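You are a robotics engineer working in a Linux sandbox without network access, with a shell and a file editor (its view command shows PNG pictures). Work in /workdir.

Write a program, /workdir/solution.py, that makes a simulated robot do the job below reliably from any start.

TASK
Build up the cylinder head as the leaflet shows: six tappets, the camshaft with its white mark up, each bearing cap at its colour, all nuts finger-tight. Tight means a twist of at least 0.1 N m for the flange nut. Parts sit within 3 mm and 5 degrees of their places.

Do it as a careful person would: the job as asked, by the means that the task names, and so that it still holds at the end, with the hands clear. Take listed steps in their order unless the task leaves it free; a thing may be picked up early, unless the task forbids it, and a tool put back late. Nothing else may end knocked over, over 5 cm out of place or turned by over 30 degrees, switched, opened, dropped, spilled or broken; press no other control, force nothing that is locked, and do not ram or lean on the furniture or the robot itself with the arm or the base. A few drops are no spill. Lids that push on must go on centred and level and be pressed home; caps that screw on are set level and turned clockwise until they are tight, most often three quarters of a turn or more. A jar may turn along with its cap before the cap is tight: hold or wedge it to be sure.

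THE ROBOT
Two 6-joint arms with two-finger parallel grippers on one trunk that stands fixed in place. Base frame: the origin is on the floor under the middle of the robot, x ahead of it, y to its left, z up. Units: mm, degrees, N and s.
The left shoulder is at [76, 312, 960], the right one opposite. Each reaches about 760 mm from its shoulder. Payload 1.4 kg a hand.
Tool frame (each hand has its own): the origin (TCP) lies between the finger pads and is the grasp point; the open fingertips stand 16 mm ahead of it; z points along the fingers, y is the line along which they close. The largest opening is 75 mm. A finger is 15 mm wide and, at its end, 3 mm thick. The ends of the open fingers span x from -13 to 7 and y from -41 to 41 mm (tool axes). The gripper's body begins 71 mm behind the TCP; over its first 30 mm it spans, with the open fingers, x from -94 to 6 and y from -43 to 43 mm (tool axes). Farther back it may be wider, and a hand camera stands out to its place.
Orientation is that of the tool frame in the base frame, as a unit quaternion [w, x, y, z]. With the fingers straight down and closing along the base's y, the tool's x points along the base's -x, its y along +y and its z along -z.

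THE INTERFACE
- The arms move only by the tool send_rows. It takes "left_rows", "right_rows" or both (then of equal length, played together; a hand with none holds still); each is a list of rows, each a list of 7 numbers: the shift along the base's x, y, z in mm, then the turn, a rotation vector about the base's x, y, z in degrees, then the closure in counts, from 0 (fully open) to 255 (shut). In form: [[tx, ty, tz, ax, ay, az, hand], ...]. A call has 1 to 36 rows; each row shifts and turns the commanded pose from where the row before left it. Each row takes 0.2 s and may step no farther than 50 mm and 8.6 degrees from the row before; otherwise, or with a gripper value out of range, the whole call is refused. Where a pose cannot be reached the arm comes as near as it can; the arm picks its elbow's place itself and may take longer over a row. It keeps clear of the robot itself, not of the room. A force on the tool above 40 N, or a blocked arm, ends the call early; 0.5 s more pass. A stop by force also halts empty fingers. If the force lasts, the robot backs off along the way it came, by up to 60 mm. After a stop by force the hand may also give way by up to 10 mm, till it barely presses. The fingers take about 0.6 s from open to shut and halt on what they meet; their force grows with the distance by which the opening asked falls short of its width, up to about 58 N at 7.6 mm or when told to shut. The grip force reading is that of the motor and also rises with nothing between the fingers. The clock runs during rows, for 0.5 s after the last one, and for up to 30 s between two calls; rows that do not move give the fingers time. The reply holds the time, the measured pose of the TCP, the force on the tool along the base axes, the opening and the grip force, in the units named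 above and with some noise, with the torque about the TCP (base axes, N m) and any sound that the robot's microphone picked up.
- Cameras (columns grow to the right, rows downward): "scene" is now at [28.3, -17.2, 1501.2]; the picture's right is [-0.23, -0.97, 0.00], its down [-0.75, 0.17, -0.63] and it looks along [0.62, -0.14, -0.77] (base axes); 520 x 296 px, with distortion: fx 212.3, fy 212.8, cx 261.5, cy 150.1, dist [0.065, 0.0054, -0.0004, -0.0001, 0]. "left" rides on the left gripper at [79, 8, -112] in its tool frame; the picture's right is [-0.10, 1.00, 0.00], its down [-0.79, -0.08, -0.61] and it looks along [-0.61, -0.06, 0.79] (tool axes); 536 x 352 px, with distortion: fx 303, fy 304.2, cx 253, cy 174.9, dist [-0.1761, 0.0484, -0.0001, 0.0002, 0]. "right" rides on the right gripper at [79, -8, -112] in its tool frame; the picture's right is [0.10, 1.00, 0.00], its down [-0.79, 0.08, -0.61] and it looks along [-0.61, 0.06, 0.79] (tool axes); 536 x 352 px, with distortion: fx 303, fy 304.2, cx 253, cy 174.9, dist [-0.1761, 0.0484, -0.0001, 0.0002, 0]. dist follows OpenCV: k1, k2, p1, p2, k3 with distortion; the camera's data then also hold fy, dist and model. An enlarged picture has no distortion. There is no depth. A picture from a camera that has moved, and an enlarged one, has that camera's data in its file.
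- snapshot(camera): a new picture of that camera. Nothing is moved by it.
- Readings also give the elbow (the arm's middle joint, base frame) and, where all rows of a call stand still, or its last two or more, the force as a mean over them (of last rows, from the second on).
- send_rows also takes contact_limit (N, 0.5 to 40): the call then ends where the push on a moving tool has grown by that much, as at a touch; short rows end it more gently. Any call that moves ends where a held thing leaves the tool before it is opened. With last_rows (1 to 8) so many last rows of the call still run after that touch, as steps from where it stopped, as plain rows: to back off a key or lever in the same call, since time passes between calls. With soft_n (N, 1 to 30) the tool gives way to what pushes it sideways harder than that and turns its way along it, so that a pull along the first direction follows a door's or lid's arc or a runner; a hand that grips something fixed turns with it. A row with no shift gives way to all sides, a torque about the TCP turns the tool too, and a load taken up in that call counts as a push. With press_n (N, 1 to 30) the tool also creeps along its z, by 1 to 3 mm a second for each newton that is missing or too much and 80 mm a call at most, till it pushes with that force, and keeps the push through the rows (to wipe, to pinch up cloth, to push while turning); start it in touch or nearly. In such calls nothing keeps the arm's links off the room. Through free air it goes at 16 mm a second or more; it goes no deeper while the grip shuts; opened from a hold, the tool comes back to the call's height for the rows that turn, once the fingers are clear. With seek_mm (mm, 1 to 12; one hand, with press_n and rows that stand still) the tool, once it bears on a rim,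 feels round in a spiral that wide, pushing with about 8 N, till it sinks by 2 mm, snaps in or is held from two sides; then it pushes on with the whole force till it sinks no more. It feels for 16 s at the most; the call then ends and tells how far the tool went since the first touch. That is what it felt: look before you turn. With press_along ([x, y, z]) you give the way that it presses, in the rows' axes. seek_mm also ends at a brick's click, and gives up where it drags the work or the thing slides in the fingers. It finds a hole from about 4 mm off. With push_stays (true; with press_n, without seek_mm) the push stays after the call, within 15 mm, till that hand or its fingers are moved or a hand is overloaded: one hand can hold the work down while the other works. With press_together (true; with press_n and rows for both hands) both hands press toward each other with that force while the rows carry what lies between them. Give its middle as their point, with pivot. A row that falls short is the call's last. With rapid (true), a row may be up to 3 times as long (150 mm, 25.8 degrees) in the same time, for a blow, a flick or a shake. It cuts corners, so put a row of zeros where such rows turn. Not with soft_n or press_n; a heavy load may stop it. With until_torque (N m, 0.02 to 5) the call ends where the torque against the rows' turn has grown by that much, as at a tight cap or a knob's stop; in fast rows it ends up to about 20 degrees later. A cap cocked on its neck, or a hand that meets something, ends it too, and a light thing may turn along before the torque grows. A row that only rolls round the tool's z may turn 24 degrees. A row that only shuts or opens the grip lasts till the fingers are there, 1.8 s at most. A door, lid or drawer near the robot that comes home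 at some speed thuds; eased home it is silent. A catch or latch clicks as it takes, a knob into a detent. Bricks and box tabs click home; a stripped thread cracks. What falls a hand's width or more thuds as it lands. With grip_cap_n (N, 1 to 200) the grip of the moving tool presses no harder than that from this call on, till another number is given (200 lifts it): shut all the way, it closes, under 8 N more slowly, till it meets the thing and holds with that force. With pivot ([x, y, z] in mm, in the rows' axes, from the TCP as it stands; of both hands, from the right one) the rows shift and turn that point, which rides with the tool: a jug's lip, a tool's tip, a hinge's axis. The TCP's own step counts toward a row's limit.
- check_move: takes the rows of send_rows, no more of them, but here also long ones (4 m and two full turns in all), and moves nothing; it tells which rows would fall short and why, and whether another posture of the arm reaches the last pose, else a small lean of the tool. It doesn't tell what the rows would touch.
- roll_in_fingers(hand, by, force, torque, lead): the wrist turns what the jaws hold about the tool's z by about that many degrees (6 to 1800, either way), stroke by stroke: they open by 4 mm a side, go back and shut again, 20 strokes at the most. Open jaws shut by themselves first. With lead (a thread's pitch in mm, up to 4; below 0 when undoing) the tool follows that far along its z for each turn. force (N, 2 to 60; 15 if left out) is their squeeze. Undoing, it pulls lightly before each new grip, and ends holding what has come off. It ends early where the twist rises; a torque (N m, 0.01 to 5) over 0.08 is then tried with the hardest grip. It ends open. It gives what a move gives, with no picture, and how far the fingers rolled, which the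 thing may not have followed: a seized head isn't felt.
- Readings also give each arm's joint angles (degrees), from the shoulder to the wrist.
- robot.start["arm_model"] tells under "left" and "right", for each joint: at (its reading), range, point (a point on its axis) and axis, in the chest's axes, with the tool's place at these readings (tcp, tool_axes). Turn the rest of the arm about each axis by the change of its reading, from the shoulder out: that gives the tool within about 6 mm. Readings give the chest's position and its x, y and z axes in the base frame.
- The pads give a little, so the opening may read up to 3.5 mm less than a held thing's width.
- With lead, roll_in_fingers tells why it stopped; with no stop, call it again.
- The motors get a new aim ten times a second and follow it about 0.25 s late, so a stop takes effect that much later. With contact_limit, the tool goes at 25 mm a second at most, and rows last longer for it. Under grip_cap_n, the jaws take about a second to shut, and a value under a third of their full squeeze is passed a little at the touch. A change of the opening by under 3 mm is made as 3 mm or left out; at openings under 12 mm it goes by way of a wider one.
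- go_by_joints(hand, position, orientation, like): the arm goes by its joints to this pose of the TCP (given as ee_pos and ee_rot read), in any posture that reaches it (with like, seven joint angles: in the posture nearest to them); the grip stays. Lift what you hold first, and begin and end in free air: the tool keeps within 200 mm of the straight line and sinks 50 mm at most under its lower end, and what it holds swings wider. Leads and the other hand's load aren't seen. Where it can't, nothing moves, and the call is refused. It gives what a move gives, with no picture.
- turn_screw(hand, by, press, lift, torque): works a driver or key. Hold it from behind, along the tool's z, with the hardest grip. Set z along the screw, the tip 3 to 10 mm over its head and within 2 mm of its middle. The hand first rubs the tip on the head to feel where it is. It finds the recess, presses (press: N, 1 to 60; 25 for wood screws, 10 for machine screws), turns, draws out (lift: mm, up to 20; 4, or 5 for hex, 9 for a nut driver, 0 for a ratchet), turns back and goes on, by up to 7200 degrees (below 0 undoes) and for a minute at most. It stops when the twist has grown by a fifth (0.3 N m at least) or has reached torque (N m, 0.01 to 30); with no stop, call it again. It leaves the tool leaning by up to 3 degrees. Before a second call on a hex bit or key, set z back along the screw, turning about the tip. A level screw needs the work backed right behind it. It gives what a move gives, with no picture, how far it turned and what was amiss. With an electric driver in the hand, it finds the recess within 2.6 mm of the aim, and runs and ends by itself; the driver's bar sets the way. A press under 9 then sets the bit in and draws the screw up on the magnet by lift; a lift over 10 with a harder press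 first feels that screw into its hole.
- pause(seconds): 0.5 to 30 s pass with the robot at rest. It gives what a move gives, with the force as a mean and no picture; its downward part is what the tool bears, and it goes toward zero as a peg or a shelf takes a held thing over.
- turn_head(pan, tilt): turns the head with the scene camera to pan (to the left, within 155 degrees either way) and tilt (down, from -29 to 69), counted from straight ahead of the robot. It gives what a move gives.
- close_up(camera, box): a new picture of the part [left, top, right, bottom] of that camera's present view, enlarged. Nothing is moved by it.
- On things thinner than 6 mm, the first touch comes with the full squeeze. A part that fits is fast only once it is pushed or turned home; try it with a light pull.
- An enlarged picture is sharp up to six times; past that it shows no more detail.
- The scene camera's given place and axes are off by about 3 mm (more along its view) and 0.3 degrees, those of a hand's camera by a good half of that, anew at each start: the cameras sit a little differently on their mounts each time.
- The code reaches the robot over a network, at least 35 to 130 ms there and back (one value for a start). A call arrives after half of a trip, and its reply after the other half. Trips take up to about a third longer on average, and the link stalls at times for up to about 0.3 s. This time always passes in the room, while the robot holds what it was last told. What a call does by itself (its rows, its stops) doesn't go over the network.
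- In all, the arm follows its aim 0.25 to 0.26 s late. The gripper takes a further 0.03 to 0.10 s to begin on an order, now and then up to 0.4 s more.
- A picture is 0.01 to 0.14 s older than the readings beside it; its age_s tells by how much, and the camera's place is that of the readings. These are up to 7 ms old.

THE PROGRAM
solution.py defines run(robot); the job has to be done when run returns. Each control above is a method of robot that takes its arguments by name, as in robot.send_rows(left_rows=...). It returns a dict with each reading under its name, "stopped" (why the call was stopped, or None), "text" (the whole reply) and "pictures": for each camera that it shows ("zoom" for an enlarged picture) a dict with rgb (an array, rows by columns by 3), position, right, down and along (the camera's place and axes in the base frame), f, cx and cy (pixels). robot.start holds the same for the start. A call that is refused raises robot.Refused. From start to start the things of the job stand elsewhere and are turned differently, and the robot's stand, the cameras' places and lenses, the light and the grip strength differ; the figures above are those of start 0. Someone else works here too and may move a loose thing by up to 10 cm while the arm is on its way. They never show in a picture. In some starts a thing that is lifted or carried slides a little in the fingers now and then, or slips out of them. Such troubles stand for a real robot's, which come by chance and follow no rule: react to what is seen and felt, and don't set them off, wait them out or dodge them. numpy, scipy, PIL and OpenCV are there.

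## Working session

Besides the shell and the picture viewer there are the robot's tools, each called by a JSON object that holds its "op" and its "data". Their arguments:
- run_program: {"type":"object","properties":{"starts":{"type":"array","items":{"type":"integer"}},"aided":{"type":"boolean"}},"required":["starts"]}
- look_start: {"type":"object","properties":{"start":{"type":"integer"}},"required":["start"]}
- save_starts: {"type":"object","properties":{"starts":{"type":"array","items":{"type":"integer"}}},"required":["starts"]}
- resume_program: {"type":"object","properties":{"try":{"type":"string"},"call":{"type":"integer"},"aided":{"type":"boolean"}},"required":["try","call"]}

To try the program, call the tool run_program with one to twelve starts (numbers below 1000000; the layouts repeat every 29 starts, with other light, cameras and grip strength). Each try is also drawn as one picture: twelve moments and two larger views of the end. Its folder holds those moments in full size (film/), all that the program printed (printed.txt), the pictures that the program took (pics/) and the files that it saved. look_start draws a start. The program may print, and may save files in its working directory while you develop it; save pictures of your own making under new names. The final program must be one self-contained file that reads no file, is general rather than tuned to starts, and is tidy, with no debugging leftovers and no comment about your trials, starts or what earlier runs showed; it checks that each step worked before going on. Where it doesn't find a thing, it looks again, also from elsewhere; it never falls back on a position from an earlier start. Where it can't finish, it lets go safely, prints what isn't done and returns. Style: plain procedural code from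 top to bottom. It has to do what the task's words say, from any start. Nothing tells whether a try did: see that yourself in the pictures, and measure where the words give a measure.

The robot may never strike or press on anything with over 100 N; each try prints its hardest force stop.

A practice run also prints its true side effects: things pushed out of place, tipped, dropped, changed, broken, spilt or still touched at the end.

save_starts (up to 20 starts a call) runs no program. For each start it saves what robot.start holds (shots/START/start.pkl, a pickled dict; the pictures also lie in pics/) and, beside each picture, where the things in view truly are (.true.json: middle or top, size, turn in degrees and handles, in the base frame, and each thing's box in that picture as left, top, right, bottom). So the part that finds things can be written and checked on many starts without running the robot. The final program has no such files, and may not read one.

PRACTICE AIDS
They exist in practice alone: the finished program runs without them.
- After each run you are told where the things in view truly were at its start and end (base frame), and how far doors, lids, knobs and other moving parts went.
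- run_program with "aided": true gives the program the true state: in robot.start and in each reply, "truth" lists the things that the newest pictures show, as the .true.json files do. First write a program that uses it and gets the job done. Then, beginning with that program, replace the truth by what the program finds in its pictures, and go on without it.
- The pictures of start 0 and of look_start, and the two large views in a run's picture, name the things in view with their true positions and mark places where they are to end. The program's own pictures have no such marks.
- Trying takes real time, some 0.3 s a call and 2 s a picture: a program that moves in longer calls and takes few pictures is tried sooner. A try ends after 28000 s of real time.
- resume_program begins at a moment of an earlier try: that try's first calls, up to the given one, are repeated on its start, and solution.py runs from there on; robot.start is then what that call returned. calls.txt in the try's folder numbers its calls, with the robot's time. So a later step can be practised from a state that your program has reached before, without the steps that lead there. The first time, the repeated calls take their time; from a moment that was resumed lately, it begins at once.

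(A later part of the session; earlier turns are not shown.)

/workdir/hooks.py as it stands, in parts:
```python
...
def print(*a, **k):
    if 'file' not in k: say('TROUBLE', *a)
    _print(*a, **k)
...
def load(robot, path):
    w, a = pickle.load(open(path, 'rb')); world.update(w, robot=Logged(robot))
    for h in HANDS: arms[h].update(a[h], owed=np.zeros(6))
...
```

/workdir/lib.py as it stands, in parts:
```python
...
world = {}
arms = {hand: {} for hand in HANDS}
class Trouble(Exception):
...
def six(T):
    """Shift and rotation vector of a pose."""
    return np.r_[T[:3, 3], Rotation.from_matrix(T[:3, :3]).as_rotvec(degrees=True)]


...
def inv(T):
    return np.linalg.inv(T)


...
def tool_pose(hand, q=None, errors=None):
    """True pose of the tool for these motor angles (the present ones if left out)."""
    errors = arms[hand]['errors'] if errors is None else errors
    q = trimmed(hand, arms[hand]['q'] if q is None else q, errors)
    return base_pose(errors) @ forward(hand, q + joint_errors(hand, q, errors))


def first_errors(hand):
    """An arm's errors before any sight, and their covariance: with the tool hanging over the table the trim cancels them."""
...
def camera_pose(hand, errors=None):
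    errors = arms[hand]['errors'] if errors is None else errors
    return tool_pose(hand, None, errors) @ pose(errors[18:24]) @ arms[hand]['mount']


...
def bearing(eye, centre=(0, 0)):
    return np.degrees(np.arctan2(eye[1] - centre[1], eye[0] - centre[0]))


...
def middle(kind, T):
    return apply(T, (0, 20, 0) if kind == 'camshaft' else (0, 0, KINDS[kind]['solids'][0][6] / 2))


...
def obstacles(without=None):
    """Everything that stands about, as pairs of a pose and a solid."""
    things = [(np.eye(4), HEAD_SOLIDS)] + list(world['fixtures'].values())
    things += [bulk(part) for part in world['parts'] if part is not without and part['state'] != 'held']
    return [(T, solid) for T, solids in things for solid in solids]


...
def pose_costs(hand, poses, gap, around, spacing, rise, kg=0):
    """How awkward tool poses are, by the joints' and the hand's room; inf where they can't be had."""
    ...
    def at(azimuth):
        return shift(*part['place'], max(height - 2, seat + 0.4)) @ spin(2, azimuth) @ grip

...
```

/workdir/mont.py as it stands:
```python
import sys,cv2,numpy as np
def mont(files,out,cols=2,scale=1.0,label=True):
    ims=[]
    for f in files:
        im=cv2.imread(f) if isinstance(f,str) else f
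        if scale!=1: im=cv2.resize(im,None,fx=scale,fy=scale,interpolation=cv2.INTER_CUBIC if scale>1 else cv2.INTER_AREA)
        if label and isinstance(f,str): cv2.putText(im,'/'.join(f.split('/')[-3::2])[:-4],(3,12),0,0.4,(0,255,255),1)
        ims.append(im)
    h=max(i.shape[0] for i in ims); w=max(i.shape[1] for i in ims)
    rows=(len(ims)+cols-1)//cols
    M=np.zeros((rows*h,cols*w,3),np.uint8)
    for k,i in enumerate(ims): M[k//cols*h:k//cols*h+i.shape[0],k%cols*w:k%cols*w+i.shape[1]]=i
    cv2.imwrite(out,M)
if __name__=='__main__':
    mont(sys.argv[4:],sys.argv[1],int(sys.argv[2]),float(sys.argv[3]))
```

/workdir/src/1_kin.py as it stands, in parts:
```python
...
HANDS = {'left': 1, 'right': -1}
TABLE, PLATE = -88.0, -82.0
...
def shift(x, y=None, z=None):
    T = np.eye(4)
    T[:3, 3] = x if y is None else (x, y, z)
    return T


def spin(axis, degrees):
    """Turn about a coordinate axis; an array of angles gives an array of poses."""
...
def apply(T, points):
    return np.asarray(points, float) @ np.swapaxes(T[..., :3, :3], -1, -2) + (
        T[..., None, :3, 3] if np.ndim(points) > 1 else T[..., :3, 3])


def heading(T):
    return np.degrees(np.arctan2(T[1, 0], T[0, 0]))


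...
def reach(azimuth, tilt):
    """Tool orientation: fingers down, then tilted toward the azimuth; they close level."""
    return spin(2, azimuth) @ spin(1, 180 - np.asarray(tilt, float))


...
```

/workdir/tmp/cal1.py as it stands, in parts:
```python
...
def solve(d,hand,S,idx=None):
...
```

```bash
cd /workdir && cat src/3_see.py | sed -n 1,211p; cat tmp/t29.py; cat tmp/r.py; cat exp_p.py; cat hooks.py; cat py
```

```text
# ---------------------------------------------------------------- pictures

def camera_in_base(picture):
    u, _, v = np.linalg.svd(np.stack([picture['right'], picture['down'], picture['along']], 1))
    T = shift(picture['position'])
    T[:3, :3] = u @ v
    return T


def pixels(view, points):
    """Image places of points given in the camera's frame."""
    return points[..., :2] / np.maximum(points[..., 2:], 1) * view['f'] + view['centre']


def project(view, points):
    return pixels(view, apply(inv(view['pose']), points))


def blot(view, points):
    """Bars the part of a view that the hull of these points covers."""
    hull = cv2.convexHull(np.clip(project(view, points), -9000, 9000).astype(np.int32))
    cv2.fillConvexPoly(view['barred'], hull, 1)


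def take(camera, around=None, width=None):
    """An enlarged view, `width` mm wide, round a point; the whole view if none is given."""
    lens = world['lenses'][camera]
    rows, columns = lens['rgb'].shape[:2]
    box = [0, 0, columns, rows]
    if around is not None:
        at = apply(inv(world['scene'] if camera == 'scene' else camera_pose(camera)), around)
        u, v = at[:2] / at[2] * np.polyval([lens['dist'][1], lens['dist'][0], 1], min(1, (at[:2] ** 2).sum() / at[2] ** 2))
        half = np.clip(width / 2 * lens['f'] / at[2], columns / 12, columns / 2) * np.array([1, rows / columns])
        middle = np.clip((lens['cx'] + lens['f'] * u, lens['cy'] + lens['f'] * v), half, (columns, rows) - half)
        box = [int(round(edge)) for edge in (*(middle - half), *(middle + half))]
    picture = world['robot'].close_up(camera=camera, box=box)['pictures']['zoom']
    rgb = np.asarray(picture['rgb'], np.float32) / 255
    view = dict(camera=camera, f=picture['f'], centre=np.array([picture['cx'], picture['cy']]),
                rgb=rgb, smooth=cv2.GaussianBlur(np.sqrt(rgb), (0, 0), 0.7), barred=np.zeros(rgb.shape[:2], np.uint8))
    if camera == 'scene':
        view['pose'] = world['scene'] = world['base'] @ camera_in_base(picture)
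        return view
    view.update(pose=camera_pose(camera), tool=tool_pose(camera), gap=arms[camera]['gap'])
    for side, (a, b) in itertools.product((-1, 1), zip(FINGER, FINGER[1:])):
        blot(view, apply(view['tool'], [(x, side * (view['gap'] / 2 + y), z) for z, back, front, thick in (a, b)
                                        for x in (back - 1, front + 1) for y in (-0.7, thick + 1)]))
    blot(view, apply(view['tool'], list(itertools.product((-80, 10), (-65, 65), (-54, -100)))))
    return view


# ---------------------------------------------------------------- fitting outlines
# A model is a function that gives, for an eye at some place in the thing's own frame,
# the points of the edges in sight and the direction of the edge at each.

def segment(a, b, n):
    a, b = np.array(a, float), np.array(b, float)
    return np.c_[a + (np.arange(n)[:, None] + 0.7) / (n + 0.4) * (b - a), np.tile((b - a) / np.linalg.norm(b - a), (n, 1))]


def polyline(corners, spacing):
    return np.vstack([segment(a, b, max(1, round(np.linalg.norm(np.subtract(a, b)) / spacing)))
                      for a, b in zip(corners, corners[1:])])


def rectangle(a, b, spacing):
    """The rectangle with these opposite corners, square to an axis."""
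    axis = np.flatnonzero(np.not_equal(a, b))[0]
    c, d = list(a), list(b)
    c[axis], d[axis] = b[axis], a[axis]
    return polyline([a, c, b, d, a], spacing)


def arc(centre, radius, n, middle=0, span=360):
    a = np.radians(middle + span * ((np.arange(n) + 0.5) / n - 0.5))
    return np.c_[centre + radius * np.c_[np.cos(a), np.sin(a), 0 * a], -np.sin(a), np.cos(a), 0 * a]


def bearing(eye, centre=(0, 0)):
    return np.degrees(np.arctan2(eye[1] - centre[1], eye[0] - centre[0]))


def flanks(centre, radius, low, high, eye, n):
    """The two outlines of an upright cylinder."""
    off = np.degrees(np.arccos(min(1, radius / np.hypot(*(eye[:2] - centre)))))
    feet = arc((*centre, 0), radius, 2, bearing(eye, centre), 4 * off)[:, :3]
    return np.vstack([segment(foot + (0, 0, low), foot + (0, 0, high), n) for foot in feet])


def moved(T, edges):
    return np.c_[apply(T, edges[:, :3]), edges[:, 3:] @ T[:3, :3].T]


def in_sight(edges, eye, boxes):
    """Leaves out the points that lie behind boxes, each given by two opposite corners."""
    boxes, points = np.array(boxes, float), edges[:, None, :3]
    ray = eye - points
    ray = np.where(np.abs(ray) < 1e-6, 1e-6, ray) / np.linalg.norm(ray, axis=2, keepdims=True)
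    a = (np.minimum(boxes[:, :3], boxes[:, 3:]) + 0.3 - points) / ray
    b = (np.maximum(boxes[:, :3], boxes[:, 3:]) - 0.3 - points) / ray
    enter, leave = np.minimum(a, b).max(2), np.maximum(a, b).min(2)
    return edges[~((leave > np.maximum(enter, 0) + 0.5) & (leave > 2.5)).any(1)]


def past_disc(edges, eye, radius, low, high):
    """Leaves out the points that lie behind a disc round the z axis."""
    at, ray = edges[:, :3], eye - edges[:, :3] + 1e-6
    enter, leave = np.sort(((low + 0.3, high - 0.3) - at[:, 2:]) / ray[:, 2:], 1).clip(0).T
    nearest = np.clip(-(at * ray)[:, :2].sum(1) / (ray[:, :2] ** 2).sum(1), enter, leave)
    return edges[(leave == 0) | (np.linalg.norm((at + nearest[:, None] * ray)[:, :2], axis=1) > radius - 0.3)]


def outline_in(view, model, T):
    """A model's points that a view shows, with their image places and edge normals."""
    to_camera = inv(view['pose']) @ T
    edges = model(inv(to_camera)[:3, 3])
    seen = moved(to_camera, edges)
    uv = pixels(view, seen[:, :3])
    along = pixels(view, seen[:, :3] + 0.1 * seen[:, 3:]) - uv
    length = np.linalg.norm(along, axis=1)
    size = np.array(view['barred'].shape[::-1])
    ok = (seen[:, 2] > 20) & (uv > 4).all(1) & (uv < size - 5).all(1) & (length * seen[:, 2] > 0.012 * view['f'])
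    ok[ok] = view['barred'][uv[ok, 1].astype(int), uv[ok, 0].astype(int)] == 0
    return edges[ok, :3], uv[ok], along[ok, ::-1] * (-1, 1) / length[ok, None]


def sample(image, uv):
    uv = uv.astype(np.float32)
    return cv2.remap(image, uv[..., 0], uv[..., 1], cv2.INTER_LINEAR, borderMode=cv2.BORDER_REPLICATE)


def edges_near(view, uv, normal, reach_px):
    """The four strongest edges across each point: their offsets and how much each counts."""
    offsets = np.arange(-reach_px - 1, reach_px + 1.01, 0.5)
    across = uv[:, None] + offsets[:, None] * normal[:, None]
    profile = sum(sample(view['smooth'], across + k * normal[:, None, ::-1] * (1, -1)) for k in (-1.5, 0, 1.5)) / 3
    slope = np.linalg.norm(profile[:, 2:] - profile[:, :-2], axis=2)
    a, b, c = slope[:, :-2], slope[:, 1:-1], slope[:, 2:]
    strength = np.where((b >= c) & (b > a) & (b > 0.01), b, 0)
    offsets = offsets[2:-2] + 0.25 * (a - c) / np.minimum(a - 2 * b + c, -1e-9)
    best = np.argsort(-strength, 1)[:, :4]
    strength = np.take_along_axis(strength, best, 1)
    return (np.where(strength > 0, np.take_along_axis(offsets, best, 1), 0),
            strength / (strength + 0.03) * np.sqrt(strength / (strength[:, :1] + 1e-9)))


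def fit(views, model, start, doubt, T=None, blurs=(3, 1.7, 1), edge_error=0.0):
    """Draws a model onto the edges in the views, from pose T, held to `start` by `doubt`.

    Returns the pose, its covariance and the share of the outline that lies on edges."""
    T = start if T is None else T
    prior, information, support = inv(doubt), inv(doubt), 0.0
    for blur in blurs:
        found = []
        for view in views:
            points, uv, normal = outline_in(view, model, T)
            if len(points) > 3:
                offsets, worth = edges_near(view, uv, normal, int(2 * blur + 1.5))
                found.append((view, points, normal, (uv * normal).sum(1)[:, None] + offsets, worth))
        if not found:
            return T, doubt, 0.0
        for _ in range(4):
            information, pull, weights = prior, -prior @ six(inv(start) @ T), []
            for view, points, normal, targets, worth in found:
                to_camera = inv(view['pose']) @ T
                seen = apply(to_camera, points)
                misses = targets - (pixels(view, seen) * normal).sum(1)[:, None]
                votes = worth * np.exp(-0.5 * (misses / blur) ** 2)
                miss, weight = misses[np.arange(len(votes)), votes.argmax(1)], votes.max(1)
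                slope = np.c_[normal, -(normal * seen[:, :2]).sum(1) / seen[:, 2]] * view['f'] / seen[:, 2:] @ to_camera[:3, :3]
                J = np.c_[slope, np.radians(np.cross(points, slope))]
                sure = weight / (blur ** 2 + (edge_error * view['f'] / seen[:, 2]) ** 2)
                information = information + J.T * sure @ J
                pull = pull + J.T @ (sure * miss)
                weights.append(weight)
            T = T @ pose(np.linalg.solve(information, pull))
        support = np.concatenate(weights).mean()
    return T, inv(information), support


def likely_places(view, model, T, within, count):
    """Slides a model's outline over a view by up to `within` mm; the best poses."""
    points, uv, normal = outline_in(view, model, T)
    if len(points) < 8:
        return []
    scale = view['f'] / np.median(apply(inv(view['pose']) @ T, points)[:, 2])
    stride = max(1.5, within * scale / 22)
    soft = cv2.GaussianBlur(view['smooth'], (0, 0), 0.7 * stride)
    grid = np.arange(-within * scale, within * scale + stride, stride)
    slides = np.stack(np.meshgrid(grid, grid), -1).reshape(-1, 2)
    thin = slice(None, None, len(points) // 200 + 1)
    at, across = uv[thin, None] + slides, stride * normal[thin, None]
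    slope = np.linalg.norm(sample(soft, at + across) - sample(soft, at - across), axis=2)
    score = (slope / (slope + 0.05)).mean(0).reshape(len(grid), -1)
    peaks = np.flatnonzero(score == cv2.dilate(score, np.ones((3, 3))))
    peaks = peaks[np.argsort(-score.flat[peaks])[:count]]
    return [shift(view['pose'][:3, :2] @ slides[k] / scale) @ T for k in peaks]


def find(views, model, start, doubt, within, variants=(np.eye(4),), count=3, blurs=(4, 2.5, 1.5, 1)):
    """Like fit, but searches first; `variants` are other attitudes to try."""
    tries = [T for variant in variants for T in likely_places(views[0], model, start @ variant, within, count)]
    fits = [fit(views, model, start, doubt, T, blurs) for T in tries]
    return max(fits, key=lambda result: result[2], default=(start, doubt, 0.0))


def spread(*deviations, about=np.eye(4)):
    """A covariance from deviations along and about the world's axes, for a thing at pose `about`."""
    A = np.kron(np.eye(2), about[:3, :3])
    return A.T @ np.diag(np.array(deviations, float) ** 2) @ A
from dv import *
import time
w,a=pickle.load(open('runs/059_start225/states/0036.pkl','rb')); world.update(w)
for h in HANDS: arms[h].update(a[h])
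hand='right'; arm=arms[hand]
b=world['base']; world['base']=np.eye(4); arm['errors'],arm['doubt']=first_errors(hand); arms['left']['errors'],_=first_errors('left'); world['base']=b
print(arm['errors'])
for n in (29,33):
    v=myview('runs/059_start225/my/%04d.pkl'%n); arm['q']=v['q']; v['pose']=camera_pose(hand); print(sight_head(hand,[v],45 if n==29 else 18),arm['errors'][[0,1,2,3,4,5,12,13,14,30,31,32]],np.sqrt(np.diag(arm['doubt']))[[3,12,30,32]])
for n,q,M,T0,L in pickle.load(open('tmp/obs225.pkl','rb')):
    arm['q']=q; print(n,q[2].round(),elbow(hand,q).round(),step_between(T0,camera_pose(hand)@M).round(1),(joints_for(hand,tool_pose(hand))-q).round(2))
p=world['parts'][0]; t=time.time(); print(route([p],shift(0,-80,57))[0],time.time()-t)
pickle.dump((dict(world),arms),open('tmp/s225.pkl','wb'))
from tmp.feas import *
only=os.environ.get('K'); seeds=range(*map(int,os.environ.get('E','0,1').split(',')))
for s in map(int,sys.argv[1:]):
  for seed in seeds:
    setup(s); t0=time.time(); out=''
    rng=np.random.default_rng(seed+100*s)
    for h,a in arms.items():
        b=world['base']; world['base']=np.eye(4); m,c=first_errors(h); world['base']=b
        a['errors']=rng.multivariate_normal(m,c) if seed else m
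        if seed in (1,2):
            a['errors']=m+c[3]/c[3,3]*(6 if seed==1 else -float(os.environ.get("O",6)))
    for kind,places in (('tappet',[(0,y) for y in BORES]),('camshaft',[(0,0)]),('cap',[(0,80),(0,0),(0,-80)]),('nut',[(x,y) for y in (0,80,-80) for x in (24,-24)])):
      out+=' '+kind[:3]+':'
      for pl in places:
        m=shift(*pl,KINDS[kind]['mouth']); o=' '
        ps=[p for p in world['parts'] if p['kind']==kind and p['state']=='loose']
        if only and kind not in only:
            if ps: ps[0].update(state='fitted',pose=shift(*pl,KINDS[kind]['seat']),place=pl)
            continue
        for k in range(4):
          if not ps: o+='none'; break
          hid=[p for p in ps if p['pose'][0,3]>95 and abs(p['pose'][1,3])<100 or (kind=='tappet' and p.get('moves'))]; ps=hid or ps
          cost,*r=route(ps,m)
          if cost==np.inf: o+='FAIL%s'%[(*p['pose'][:2,3].round().tolist(),round(heading(p['pose']))) for p in ps]; p=ps[0]; p.update(pose=free_spots(p)[0],moves=1) if kind!='camshaft' else 0; continue
          p,h,turn,g,spots=r
          q=joints_for(h,p['pose']@turn@g)[2]
          o+='%s%d'%(h[0],tilt_of(g))+('[q%d]'%q if q<45 else '')+('R%d'%width_of(kind,g)[0] if spots and len(spots)==len(free_spots(p)) else '')
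          if not spots:
            arms[h].update(part=p,held=inv(g)); T,sink=attitude_for(h,m); arms[h]['part']=None
            c=grip_costs(h,p,m,'fit',[(g,sink,0)])[0][0]
            o+='@%d'%heading(T)+('s%d'%sink if sink!=SINKS[kind][0][0] else '')+('(%d q%d)'%(c,joints_for(h,T@g)[2]) if c>10 else '')
            p.update(state='fitted',pose=shift(*pl,KINDS[kind]['seat']),place=pl); break
          arms[h].update(part=p,held=inv(g)); p['state']='held'; T=landing(h,spots); arms[h]['part']=None
          p.update(pose=T if lean(T)>40 else shift(*T[:2,3],TABLE)@spin(2,heading(T)),moves=p.get('moves',0)+1,state='loose'); o+='>'
        if kind=='nut' and p['state']=='fitted':
            try: r=stroke_for(p); o+='/%d'%(r[2]-r[3])
            except Trouble as e: o+='/FAIL'
        out+=o
    print(s,HEADS[s],'e',seed,out,'%.0fs'%(time.time()-t0),flush=True)
STEPS[:] = [('blue cap', (0, -80))]


# ======== development hooks
import os, pickle, time
np.set_printoptions(precision=2, suppress=True, linewidth=200)
class Logged:
    def __init__(s, r): s.r = r; s.start = r.start; s.Refused = r.Refused; s.n = 0; s.last = r.start; s.f = open('log.txt', 'w'); s.t0 = time.time()
    def __getattr__(s, name):
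        def call(**k):
            r = getattr(s.r, name)(**k); s.n += 1
            if 'left_ee_pos' in r: s.last = r
            s.reply = r
            brief = {a: (len(b) if a.endswith('rows') and not a.startswith('last') else b) for a, b in k.items()}
            hs = [h for h in HANDS if h + '_rows' in k or k.get('hand') == h]
            extra = [l for l in r['text'].split('\n') if not l.startswith(('time', 'left', 'right', 'chest', 'head'))]
            print(s.n, name, brief, 't', r.get('time'), *[(r.get(h + '_ee_pos'), r.get(h + '_wrist_force'), r.get(h + '_torque'), r.get(h + '_finger_gap'), r.get(h + '_grip_force'), [round(x) for x in r.get(h + '_joint angles', [])]) for h in hs], extra if name != 'close_up' else '', file=s.f, flush=True)
            return r
        return call
def say(*a):
    r = world['robot']; print('[%d]' % r.n, *a, file=r.f, flush=True); print('[%d]' % r.n, *a, file=open('say.txt', 'a'))
_take = take
def take(camera, around=None, width=None):
    v = _take(camera, around, width); v['n'] = world['robot'].n
    os.makedirs('my', exist_ok=True)
    pickle.dump(dict({a: b for a, b in v.items() if a not in ('smooth', 'rgb', 'barred')}, rgb=(v['rgb'] * 255 + .5).astype('u1'), barred=np.packbits(v['barred']), tag=world.get('tag'), read=camera_in_base(world['robot'].reply['pictures']['zoom']), q=arms.get(camera, {}).get('q'), fitted=list(world.get('fitted', []))), open('my/%04d.pkl' % v['n'], 'wb'))
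    return v
def traced(name, show):
    f = globals()[name]
    def g(*a, **k):
        world['tag'] = name; t0 = time.process_time(); r = f(*a, **k); say(name, *show(r, *a), *['cpu %.0f' % (time.process_time() - t0)] * (time.process_time() - t0 > 3)); return r
    globals()[name] = g
def hp(h):
    if not arms[h]['part']: return tool_pose(h)[:3, 3]
    T = held_pose(h); return six(T @ spin(2, -heading(T) if arms[h]['part']['kind'] in ROUND else -180 * (abs(heading(T)) > 90)))
def tilt_of(T): return round(np.degrees(np.arctan2(-T[2, 0], -T[2, 2])))
def lead_now(h): return np.linalg.norm((forward(h, arms[h]['aim']) - forward(h, arms[h]['read']))[:3, 3])
_find = find
def find(*a, **k):
    r = _find(*a, **k); world['support'] = r[2]; return r
traced('look_at', lambda r, h, p, w: (r, round(world['support'], 2), middle(p['kind'], p['pose']), 'lean', round(lean(p['pose']))))
traced('lie_of', lambda r, k, v, at, w: (k, v['n'], np.round(at), round(r[1], 2), r[0] is not None and round(lean(r[0]))))
traced('find_fallen', lambda r, n, g: (n, len(g), [(round(float(x[0]), 3), x[1].round().tolist()) for x in sorted(g, key=lambda x: -x[0])[:4]], [middle(p['kind'], p['pose']).round() for p in world['parts'][-1:]]))
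traced('landing', lambda r, h, s: (r[:3, 3], 'lean', round(lean(r)), 'tilt', tilt_of(spin(2, -heading(tool_for(h, r) @ spin(1, 180))) @ tool_for(h, r))))
traced('look_at_work', lambda r, h, *a: (round(r, 2), hp(h)))
traced('look_at_load', lambda r, h, *a: (round(r, 2), arms[h]['held'][:3, 3]))
traced('settle', lambda r, h, *a: (round(r, 2), hp(h)))
traced('land', lambda r, h, *a: (hp(h), arms[h]['aim'] - arms[h]['q']))
traced('work_in', lambda r, h, *a: (hp(h), arms[h]['aim'] - arms[h]['q']))
traced('set_fingers', lambda r, h, *a: (r,))
traced('pick', lambda r, h, *a: (r and six(inv(arms[h]['held'])),))
traced('align', lambda r, *a: (r,))
traced('let_go', lambda r, h, *a: ())
traced('put_down', lambda r, h, *a: ())
traced('press_home', lambda r, p, f: (f,))
traced('nut_height', lambda r, *a: (round(r, 1),))
traced('find_fingers', lambda r, h: (r, six(arms[h]['mount'])))
traced('find_head', lambda r: (six(inv(world['base'])),))
traced('newly_at', lambda r, *a: (None if r is None else six(r['pose']),))
traced('vantage', lambda r, s: (s, r[0], r[0] and six(tool_pose(*r))))
traced('recognise', lambda r, *a: ({k: [p['pose'][:2, 3].round().astype(int).tolist() for p in world['parts'] if p['kind'] == k and p['state'] == 'loose'] for k in KINDS}, 'leaflet' in world['fixtures'] and six(world['fixtures']['leaflet'][0])[[0, 1, 5]].round()))
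def show_plan(r, ps, m=np.eye(4)):
    if r[0] == np.inf: return ('none',)
    c, *r = r
    G = r[0]['pose'] @ r[2] @ r[3]; az = np.degrees(np.arctan2(-G[0, 1], G[1, 1]))
    return ('=====', r[0]['name'], r[0]['pose'][:2, 3].round(), *['lean %d' % lean(r[0]['pose'])] * (not stands(r[0])), '->', m[:2, 3], r[1], 'az', round(az), 'tilt', tilt_of(spin(2, -az) @ G), 'via', r[4][0][:2, 3].round() if r[4] else None, 'cost %.0f' % c)
traced('route', show_plan)
_rescue = rescue
def rescue(ps):
    r = _rescue(ps)
    if ps: say('route', *show_plan(r, ps), 'RESCUE')
    return r
traced('attitude_for', lambda r, h, m: ('az', round(heading(r[0])), 'sink', r[1]))
traced('stroke_for', lambda r, p: ('=====', r[0], tilt_of(r[1]), int(r[2]), int(r[3])))
_nudge = nudge
def nudge(h, change):
    q = arms[h]['q']; _nudge(h, change); say('nudge', change, arms[h]['q'] - q)
_send = send
def send(h, commands, **k):
    heavy = arms[h]['load'] > HEAVY
    try: _send(h, commands, **k)
    finally:
        if heavy: say('lead', round(np.linalg.norm((forward(h, commands[-1][0]) - forward(h, arms[h]['read']))[:3, 3])), commands[-1][0] - arms[h]['read'])
_print = print
def print(*a, **k):
    if 'file' not in k: say('TROUBLE', *a)
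    _print(*a, **k)
_wake = wake
def wake(robot): _wake(Logged(robot))
_install = install
def install(name, place):
    os.makedirs('states', exist_ok=True); n = world['robot'].n
    pickle.dump(({k: v for k, v in world.items() if k not in ('robot', 'first views')}, arms), open('states/%04d.pkl' % n, 'wb')); say('STEP', name, place, world['robot'].last.get('time'))
    _install(name, place)
def load(robot, path):
    w, a = pickle.load(open(path, 'rb')); world.update(w, robot=Logged(robot))
    for h in HANDS: arms[h].update(a[h], owed=np.zeros(6))
_sight = sight_head
def sight_head(h, views, within=0):
    e0, d0, t0 = arms[h]['errors'].copy(), arms[h]['doubt'].copy(), tool_pose(h)
    r = _sight(h, views, within); de = arms[h]['errors'] - e0
    say('sight', h, within, round(r, 2), step_between(t0, tool_pose(h)).round(1), 'chi', round(de @ inv(d0) @ de, 1), 'q', arms[h]['q'].round())
    return r
#!/bin/bash
# ./py script.py [args]: runs with /workdir on the path, output trimmed
cd /workdir; PYTHONPATH=$PYTHONPATH:/workdir python3 "$@" 2>&1 | cut -c1-${C:-260} | head -${N:-70}
```

```bash
cd /workdir && cat tmp/t27.py; echo ------; cat tmp/t28.py; ls -la tmp/obs*; diff tmp/src_058/1_kin.py src/1_kin.py; nproc
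```

```text
from dv import *
from scipy.optimize import least_squares
def bent(hand,q,c,lam=.012):
    J=jacobian(hand,q); J=np.vstack([np.degrees(J[:3])/1000,J[3:]])
    return q+np.degrees(J.T@np.linalg.solve(J@J.T+lam**2*np.eye(6),np.r_[c/1000,0,0,0]))
def tool(hand,p,q,new):
    e=p[:30]; q1=bent(hand,q,p[30:33]) if new else q
    return base_pose(e)@forward(hand,q1+joint_errors(hand,q1 if new==2 else q,e))
for f in sorted(glob.glob('tmp/obs_0*.pkl')):
  out,base,mounts=pickle.load(open(f,'rb')); world['base']=base
  for hand,obs in out.items():
    if len(obs)<15: continue
    arms[hand]['load']=0; line=f[8:-4]+' '+hand[0]+' n%d'%len(obs)
    for new in (0,1,2):
        prior=np.r_[ERROR_SPREAD,25,25,25]; prior[24:30]=.001
        if new: prior[12:15]=5
        def res(p): return np.r_[np.concatenate([L@six(tool(hand,p,q,new)@pose(p[18:24])@mounts[hand]@M) for n,q,M,T0,L in obs]),(p-np.r_[ERROR_MEAN,0,0,0])/prior]
        r=least_squares(res,np.r_[ERROR_MEAN,0,0,0],max_nfev=6); line+=' chi %.0f'%(2*r.cost)
    q=inverse(hand,shift(420,300*HANDS[hand],880)@reach(0,0)); p=r.x.copy(); p[12:18]=0
    print(line,r.x[:6].round(1),r.x[7:10],r.x[12:15].round(),r.x[30:].round(),'nominal',((inv(base)@tool(hand,p,q,2))-forward(hand,q))[:3,3].round(),flush=True)
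------
from dv import *
from scipy.optimize import least_squares
exec(open('tmp/t27.py').read().split('for f in')[0])
hand='right'; arms[hand]['load']=0
for f in ('tmp/obs_048_start196.pkl','tmp/obs_041_start167.pkl'):
    out,base,mounts=pickle.load(open(f,'rb')); world['base']=base; obs=out[hand]; R=[]
    for new,b in ((0,25),(1,5),(1,25)):
        prior=np.r_[ERROR_SPREAD,25,25,25]; prior[24:30]=.001; prior[12:15]=b
        def mis(p): return [six(tool(hand,p,q,new)@pose(p[18:24])@mounts[hand]@M) for n,q,M,T0,L in obs]
        def res(p): return np.r_[np.concatenate([o[4]@m for o,m in zip(obs,mis(p))]),(p-np.r_[ERROR_MEAN,0,0,0])/prior]
        r=least_squares(res,np.r_[ERROR_MEAN,0,0,0]); print(new,b,round(2*r.cost),r.x[:6].round(1),r.x[7:10],r.x[12:18].round(1),r.x[30:].round()); R.append(mis(r.x))
    for k,o in enumerate(obs): print(o[0],o[1].round(),*[(R[j][k][:3].round(1),round(np.linalg.norm(o[4]@R[j][k]),1)) for j in (0,1)])
-rw-r--r-- 1 agent agent   964 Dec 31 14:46 tmp/obs.py
-rw-r--r-- 1 agent agent 15913 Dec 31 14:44 tmp/obs225.pkl
-rw-r--r-- 1 agent agent 10573 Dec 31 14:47 tmp/obs_041_start151.pkl
-rw-r--r-- 1 agent agent 32731 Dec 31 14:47 tmp/obs_041_start156.pkl
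-rw-r--r-- 1 agent agent 33493 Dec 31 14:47 tmp/obs_041_start167.pkl
-rw-r--r-- 1 agent agent 37311 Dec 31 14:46 tmp/obs_048_start174.pkl
-rw-r--r-- 1 agent agent 31961 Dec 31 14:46 tmp/obs_048_start177.pkl
-rw-r--r-- 1 agent agent 12861 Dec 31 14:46 tmp/obs_048_start180.pkl
-rw-r--r-- 1 agent agent 32730 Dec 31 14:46 tmp/obs_048_start181.pkl
-rw-r--r-- 1 agent agent 33490 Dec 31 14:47 tmp/obs_048_start195.pkl
-rw-r--r-- 1 agent agent 37313 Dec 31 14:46 tmp/obs_048_start196.pkl
138,139c138,139
<     axes = joint_axes(hand, F)
<     return np.vstack([np.radians(np.cross(axes, apply(F[6], point) - F[:6, :3, 3]).T), axes.T])
---
>     axes, levers = joint_axes(hand, F), apply(F[..., 6, :, :], point)[..., None, :] - F[..., :6, :3, 3]
>     return np.swapaxes(np.concatenate([np.radians(np.cross(axes, levers)), axes], -1), -1, -2)
156,161c156,176
< # mount, and small joint offsets that hold only near the present posture.
< 
< ERROR_MEAN = np.r_[0, -0.5, -0.7, 0, 0, 0, 0, 0.075, 0.14, 0.3, 0.5, 0.5, 0, 0, 0, 0, -0.4, 0, np.zeros(12)]
< ERROR_SPREAD = np.r_[0.8, 1, 1, 3, 2, 3, 0.01, 0.03, 0.04, 0.15, 0.3, 0.3, [25] * 3, [0.4] * 3,
<                      [0.4] * 3, [0.25] * 3, 0.06, 0.06, 0.08, 0.1, 0.1, 0.1]
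< LOCAL = slice(24, 30)
---
> # mount, small joint offsets that hold only near the present posture, and a trim: a fixed
> # shift of the tool that comes about by one linear step in the joints, and so overshoots
> # where the arm is nearly stretched.
> 
> ERROR_MEAN = np.r_[0, -0.4, -0.5, 0, 0, 0, 0, 0.07, 0.14, 0.25, 0.5, 0.5, 0, 0, 0, 0, -0.4, 0, np.zeros(15)]
> ERROR_SPREAD = np.r_[0.8, 1, 1, 3.5, 2, 3, 0.01, 0.03, 0.04, 0.15, 0.3, 0.3, [4] * 3, [0.4] * 3,
>                      [0.4] * 3, [0.25] * 3, 0.06, 0.06, 0.08, 0.1, 0.1, 0.1, [25] * 3]
> PLACE, LOCAL, TRIM = slice(12, 18), slice(24, 30), slice(30, 33)
> PROBES = 0.01 * np.eye(len(ERROR_MEAN))
> 
> 
> def trimmed(hand, q, errors):
>     scale = np.repeat((np.degrees(0.001), 1), 3)
>     J = jacobian(hand, q) * scale[:, None]
>     pull = inv(J @ np.swapaxes(J, -1, -2) + 0.012 ** 2 * np.eye(6)) @ (scale * np.r_[errors[TRIM], 0, 0, 0])
>     return q + (pull[..., None] * J).sum(-2)
> 
> 
> def elbow(hand, q):
>     """The elbow's angle, less what the trim takes from the reach that it has left."""
>     return q[..., 2] - np.abs(trimmed(hand, q, arms[hand]['errors']) - q)[..., 2]
169c184
<     return world['base'] @ shift(0, 0, 960) @ pose(errors[12:18]) @ shift(0, 0, -960)
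---
>     return world['base'] @ shift(0, 0, 960) @ pose(errors[PLACE]) @ shift(0, 0, -960)
174d188
<     q = arms[hand]['q'] if q is None else q
175a190
>     q = trimmed(hand, arms[hand]['q'] if q is None else q, errors)
180c195
<     """An arm's errors before any sight, and their covariance: with the tool hanging over the table they nearly cancel."""
---
>     """An arm's errors before any sight, and their covariance: with the tool hanging over the table the trim cancels them."""
182c197
<     off, *probes = [(tool_pose(hand, q, ERROR_MEAN + d) - forward(hand, q))[:3, 3] for d in 0.01 * np.eye(31, 30, -1)]
---
>     off, *probes = [(tool_pose(hand, q, ERROR_MEAN + d) - forward(hand, q))[:3, 3] for d in (0, *PROBES)]
183a199
>     J[:, PLACE] = 0
194c210
<     """Motor angles that truly bring the tool to the pose (or poses) T."""
---
>     """Motor angles that truly bring the tool to the pose (or poses) T; NaN where there are none."""
196,197c212,222
<     q = inverse(hand, inv(base_pose(errors)) @ T)
<     return q - joint_errors(hand, q - joint_errors(hand, q, errors), errors)
---
>     q = inverse(hand, inv(base_pose(errors)) @ T.reshape(-1, 4, 4))
>     wanted = forward(hand, q - joint_errors(hand, q - joint_errors(hand, q, errors), errors))
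>     asked, amiss = shift(-errors[TRIM]) @ wanted, np.isfinite(q[:, 2])
>     for _ in range(15):
>         got = forward(hand, trimmed(hand, inverse(hand, asked[amiss]), errors))
>         asked[amiss] = wanted[amiss] @ inv(got) @ asked[amiss]
>         amiss[amiss] = np.abs(got - wanted[amiss]).max((1, 2)) > 0.1
>         if not amiss.any():
>             break
>     asked[amiss] = np.nan
>     return inverse(hand, asked).reshape(T.shape[:-2] + (6,))
2
```

```bash
cd /workdir && cat tmp/obs.py; cat tmp/src_058/[0-9]*.py > tmp/lib58.py; cat > tmp/t30.py <<'EOF'
import importlib,pickle,glob,sys,numpy as np
np.set_printoptions(precision=1,suppress=True,linewidth=220)
import lib, tmp.lib58 as old
def runit(m,hand,obs,base,mount):
    m.world['base']=np.eye(4); a=m.arms[hand]; a.update(load=0,mount=mount); a['errors'],a['doubt']=m.first_errors(hand); m.world['base']=base
    N=len(a['errors']); out=[]; last=None
    for n,q,M,T0,L in obs:
        keep=np.ones(N); keep[m.LOCAL]=0
        a['errors']=a['errors']*keep; a['doubt']=a['doubt']*np.outer(keep,keep)+np.diag((1-keep**2)*m.ERROR_SPREAD**2); a['q']=q
        t0=m.tool_pose(hand); e0=a['errors'].copy()
        for it in range(3):
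            r=m.six(m.camera_pose(hand)@M)
            J=np.array([m.six(m.camera_pose(hand,a['errors']+d)@M)-r for d in .01*np.eye(N)]).T/.01
            S=J@a['doubt']@J.T+np.linalg.inv(L.T@L); K=a['doubt']@J.T@np.linalg.inv(S)
            inn=r+J@(e0-a['errors']); a['errors']=e0-K@inn
        a['doubt']=a['doubt']-K@J@a['doubt']
        out.append((np.linalg.norm((m.tool_pose(hand)-t0)[:3,3]),inn@np.linalg.solve(S,inn)))
    return np.array(out)
if __name__=='__main__':
  tot=[]
  for f in sorted(glob.glob('tmp/obs_0*.pkl')):
    out,base,mounts=pickle.load(open(f,'rb'))
    for hand,obs in out.items():
        if len(obs)<8: continue
        o,n=runit(old,hand,obs,base,mounts[hand]),runit(lib,hand,obs,base,mounts[hand])
        print(f[8:-4],hand[0],len(obs),'old',o[:6,0],'%.1f %.1f chi %.0f'%(np.sqrt((o[2:,0]**2).mean()),o[2:,0].max(),o[:,1].mean()),'new',n[:6,0],'%.1f %.1f chi %.0f'%(np.sqrt((n[2:,0]**2).mean()),n[2:,0].max(),n[:,1].mean()))
EOF
./py tmp/t30.py
```

```text
from dv import *
import re,os
run=glob.glob('runs/%s*'%sys.argv[1])[0]; out={h:[] for h in HANDS}
states=sorted(glob.glob(run+'/states/*.pkl'))
ns=[int(l[1:l.index(']')]) for l in open(run+'/say.txt') if re.match(r'\[\d+\] sight (left|right) \d+ 0\.[5-9]',l)]
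last={}
for n in ns[4:]:
    f=run+'/my/%04d.pkl'%n
    if not os.path.exists(f): continue
    v=myview(f); h=v['camera']
    if h in last and np.abs(last[h]-v['q']).sum()<6: continue
    last[h]=v['q']
    st=[s for s in states if int(s[-8:-4])<=n][-1]; w,a=pickle.load(open(st,'rb')); world.update(w)
    if sum(p['state']=='fitted' for p in w['parts'])==6: continue
    T,cov,s=find([v],head_model,np.eye(4),spread(6,6,6,2,2,2),8)
    if s>.5: out[h].append((n,v['q'],inv(v['pose'])@T,np.eye(4),np.linalg.cholesky(inv(cov+spread(.5,.5,.5,.2,.2,.2))).T))
pickle.dump((out,world['base'],{h:a[h]['mount'] for h in HANDS}),open('tmp/obs_%s.pkl'%sys.argv[1],'wb')); print(run,{h:len(out[h]) for h in out})
041_start151 l 10 old [9.8 0.8 1.3 0.9 0.6 1. ] 1.5 2.5 chi 5 new [9.5 0.8 1.4 0.8 0.6 1.4] 1.6 2.7 chi 5
041_start156 r 41 old [6.2 0.4 0.2 0.5 1.1 0.2] 1.1 2.6 chi 6 new [6.2 0.4 0.1 0.5 0.9 0.2] 1.1 2.6 chi 6
041_start167 l 27 old [4.4 0.7 0.3 0.9 0.9 1.6] 1.0 2.0 chi 3 new [4.1 0.7 0.4 0.9 0.9 1.5] 1.0 2.0 chi 3
041_start167 r 16 old [14.7  1.9  1.1  0.9  3.1  1.5] 1.5 3.1 chi 7 new [15.   1.9  2.   0.9  2.5  0.9] 1.3 2.5 chi 6
048_start174 l 17 old [7.3 1.9 0.3 0.7 1.5 1.6] 1.2 2.1 chi 4 new [6.8 2.  0.4 0.8 1.3 1.5] 1.2 2.5 chi 3
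048_start174 r 31 old [5.5 0.7 2.2 1.5 1.  0.5] 1.2 2.2 chi 4 new [5.7 0.6 2.3 1.5 1.  0.4] 1.2 2.3 chi 4
048_start177 l 22 old [4.6 2.2 0.9 0.3 0.6 0.4] 0.9 2.0 chi 3 new [4.5 2.2 0.9 0.4 0.6 0.4] 0.9 1.9 chi 3
048_start177 r 19 old [13.8  1.6  0.8  1.5  0.8  0.6] 1.1 3.3 chi 3 new [13.5  1.6  1.   1.5  0.8  0.6] 0.8 1.5 chi 2
048_start180 l 13 old [10.9  0.8  0.8  0.9  1.   1. ] 0.9 1.3 chi 3 new [10.8  0.8  0.8  1.2  0.8  0.8] 0.9 1.3 chi 3
048_start181 r 35 old [6.7 0.4 1.2 0.5 0.8 0.6] 0.8 2.0 chi 2 new [7.  0.4 1.4 0.5 0.8 0.7] 0.8 2.0 chi 2
048_start195 l 39 old [3.9 1.9 0.5 1.4 0.3 1.1] 0.9 2.1 chi 3 new [3.8 2.1 0.5 1.4 0.3 1.1] 0.9 2.1 chi 3
048_start196 l 29 old [9.7 1.1 0.6 1.  1.1 0.7] 0.8 2.2 chi 2 new [9.6 1.3 0.5 1.  1.1 0.7] 0.8 2.2 chi 2
048_start196 r 19 old [12.3  0.4  1.5  1.1  2.   2.7] 1.1 2.7 chi 6 new [12.7  0.4  2.7  0.7  2.   2.4] 1.1 2.7 chi 5
```

```bash
cd /workdir && cat > tmp/t31.py <<'EOF'
from dv import *
w,a=pickle.load(open('tmp/s225.pkl','rb')); world.update(w)
for h in HANDS: arms[h].update(a[h])
hand='right'; arm=arms[hand]; p=world['parts'][0]; at=middle('cap',p['pose']); print(at,heading(p['pose']),arm['errors'][[0,1,2,3,4,5,30,31,32]])
sh=apply(world['base'],(60,-300,960)); az=bearing(at,sh[:2]); print(az)
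TIP=np.array([(x,y,15) for x in (-5.4,6) for y in (-3,3)])
ds=np.arange(-60,60,2)
for z in (9,18):
  print('z',z)
  for tilt in (45,50,55,60,65,70,75,80):
    o=''
    for roll in (0,-20,20,-40,40,-55,55,-70,70,-90,90):
        R=reach(az,tilt)@spin(2,roll); tips=apply(R,TIP); tip=tips[tips[:,2].argmin()]
        Ts=np.array([shift(np.r_[at[:2],TABLE+z]+apply(spin(2,az),(d,0,0))-tip)@R for d in ds])
        c=pose_costs(hand,Ts,0,obstacles(p),4,20); ok=np.isfinite(c)
        o+='%8s'%('%d/%d'%(ds[ok].max(),ds[c<12].max() if (c<12).any() else -99) if ok.any() else '-')
    print(tilt,o)
EOF
./py tmp/t31.py
```

```text
[ 201.12 -231.02  -79.  ] 109.52377096974307 [ -1.67  -0.38  -0.9   -7.11  -1.72  -0.91 -31.25   6.87   2.37]
5.669003600765576
z 9
45  -58/-99 -56/-99 -56/-99 -50/-60 -52/-99 -44/-54 -46/-58 -36/-48 -40/-50 -24/-36 -28/-40
50  -38/-50 -36/-48 -38/-50 -32/-44 -34/-46 -26/-38 -30/-40 -20/-32 -24/-36 -10/-22 -14/-26
55  -22/-34 -20/-32 -22/-34 -16/-28 -18/-30 -12/-24 -16/-26  -6/-18 -10/-22   2/-10  -2/-14
60        -       -       -  -4/-14  -6/-99   0/-10  -2/-14    4/-6   0/-10    12/0    8/-4
65        -       -       -       -       -    10/0       -    14/2   10/-2    18/4    14/2
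70        -       -       -       -       -  18/-32       -       -       -       -       -
75        -       -       -       -       -       -       -       -       -       -       -
80        -       -       -       -       -       -       -       -       -       -       -
z 18
45  -58/-99 -56/-99 -56/-99 -50/-60 -52/-99 -44/-54 -46/-58 -36/-48 -40/-50 -24/-34 -26/-38
50  -38/-50 -38/-48 -38/-50 -32/-42 -34/-46 -26/-38 -30/-40 -20/-32 -24/-34 -10/-20 -12/-24
55  -22/-32 -20/-32 -22/-32 -16/-28 -18/-30 -12/-22 -14/-26  -6/-18 -10/-20   2/-10  -2/-14
60        -  -6/-18       -  -2/-14  -4/-16   2/-10  -2/-14    6/-6   2/-10    12/2   10/-2
65        -       -       -   10/-2       -    12/0    8/-2    14/4    12/0    20/8    16/4
70        -       -       -       -       -    20/8       -   22/10    18/4   24/12    20/8
75        -       -       -       -       -       -       -  26/-99 -14/-99       -       -
80        -       -       -       -       -       -       -       -       -       -       -
```

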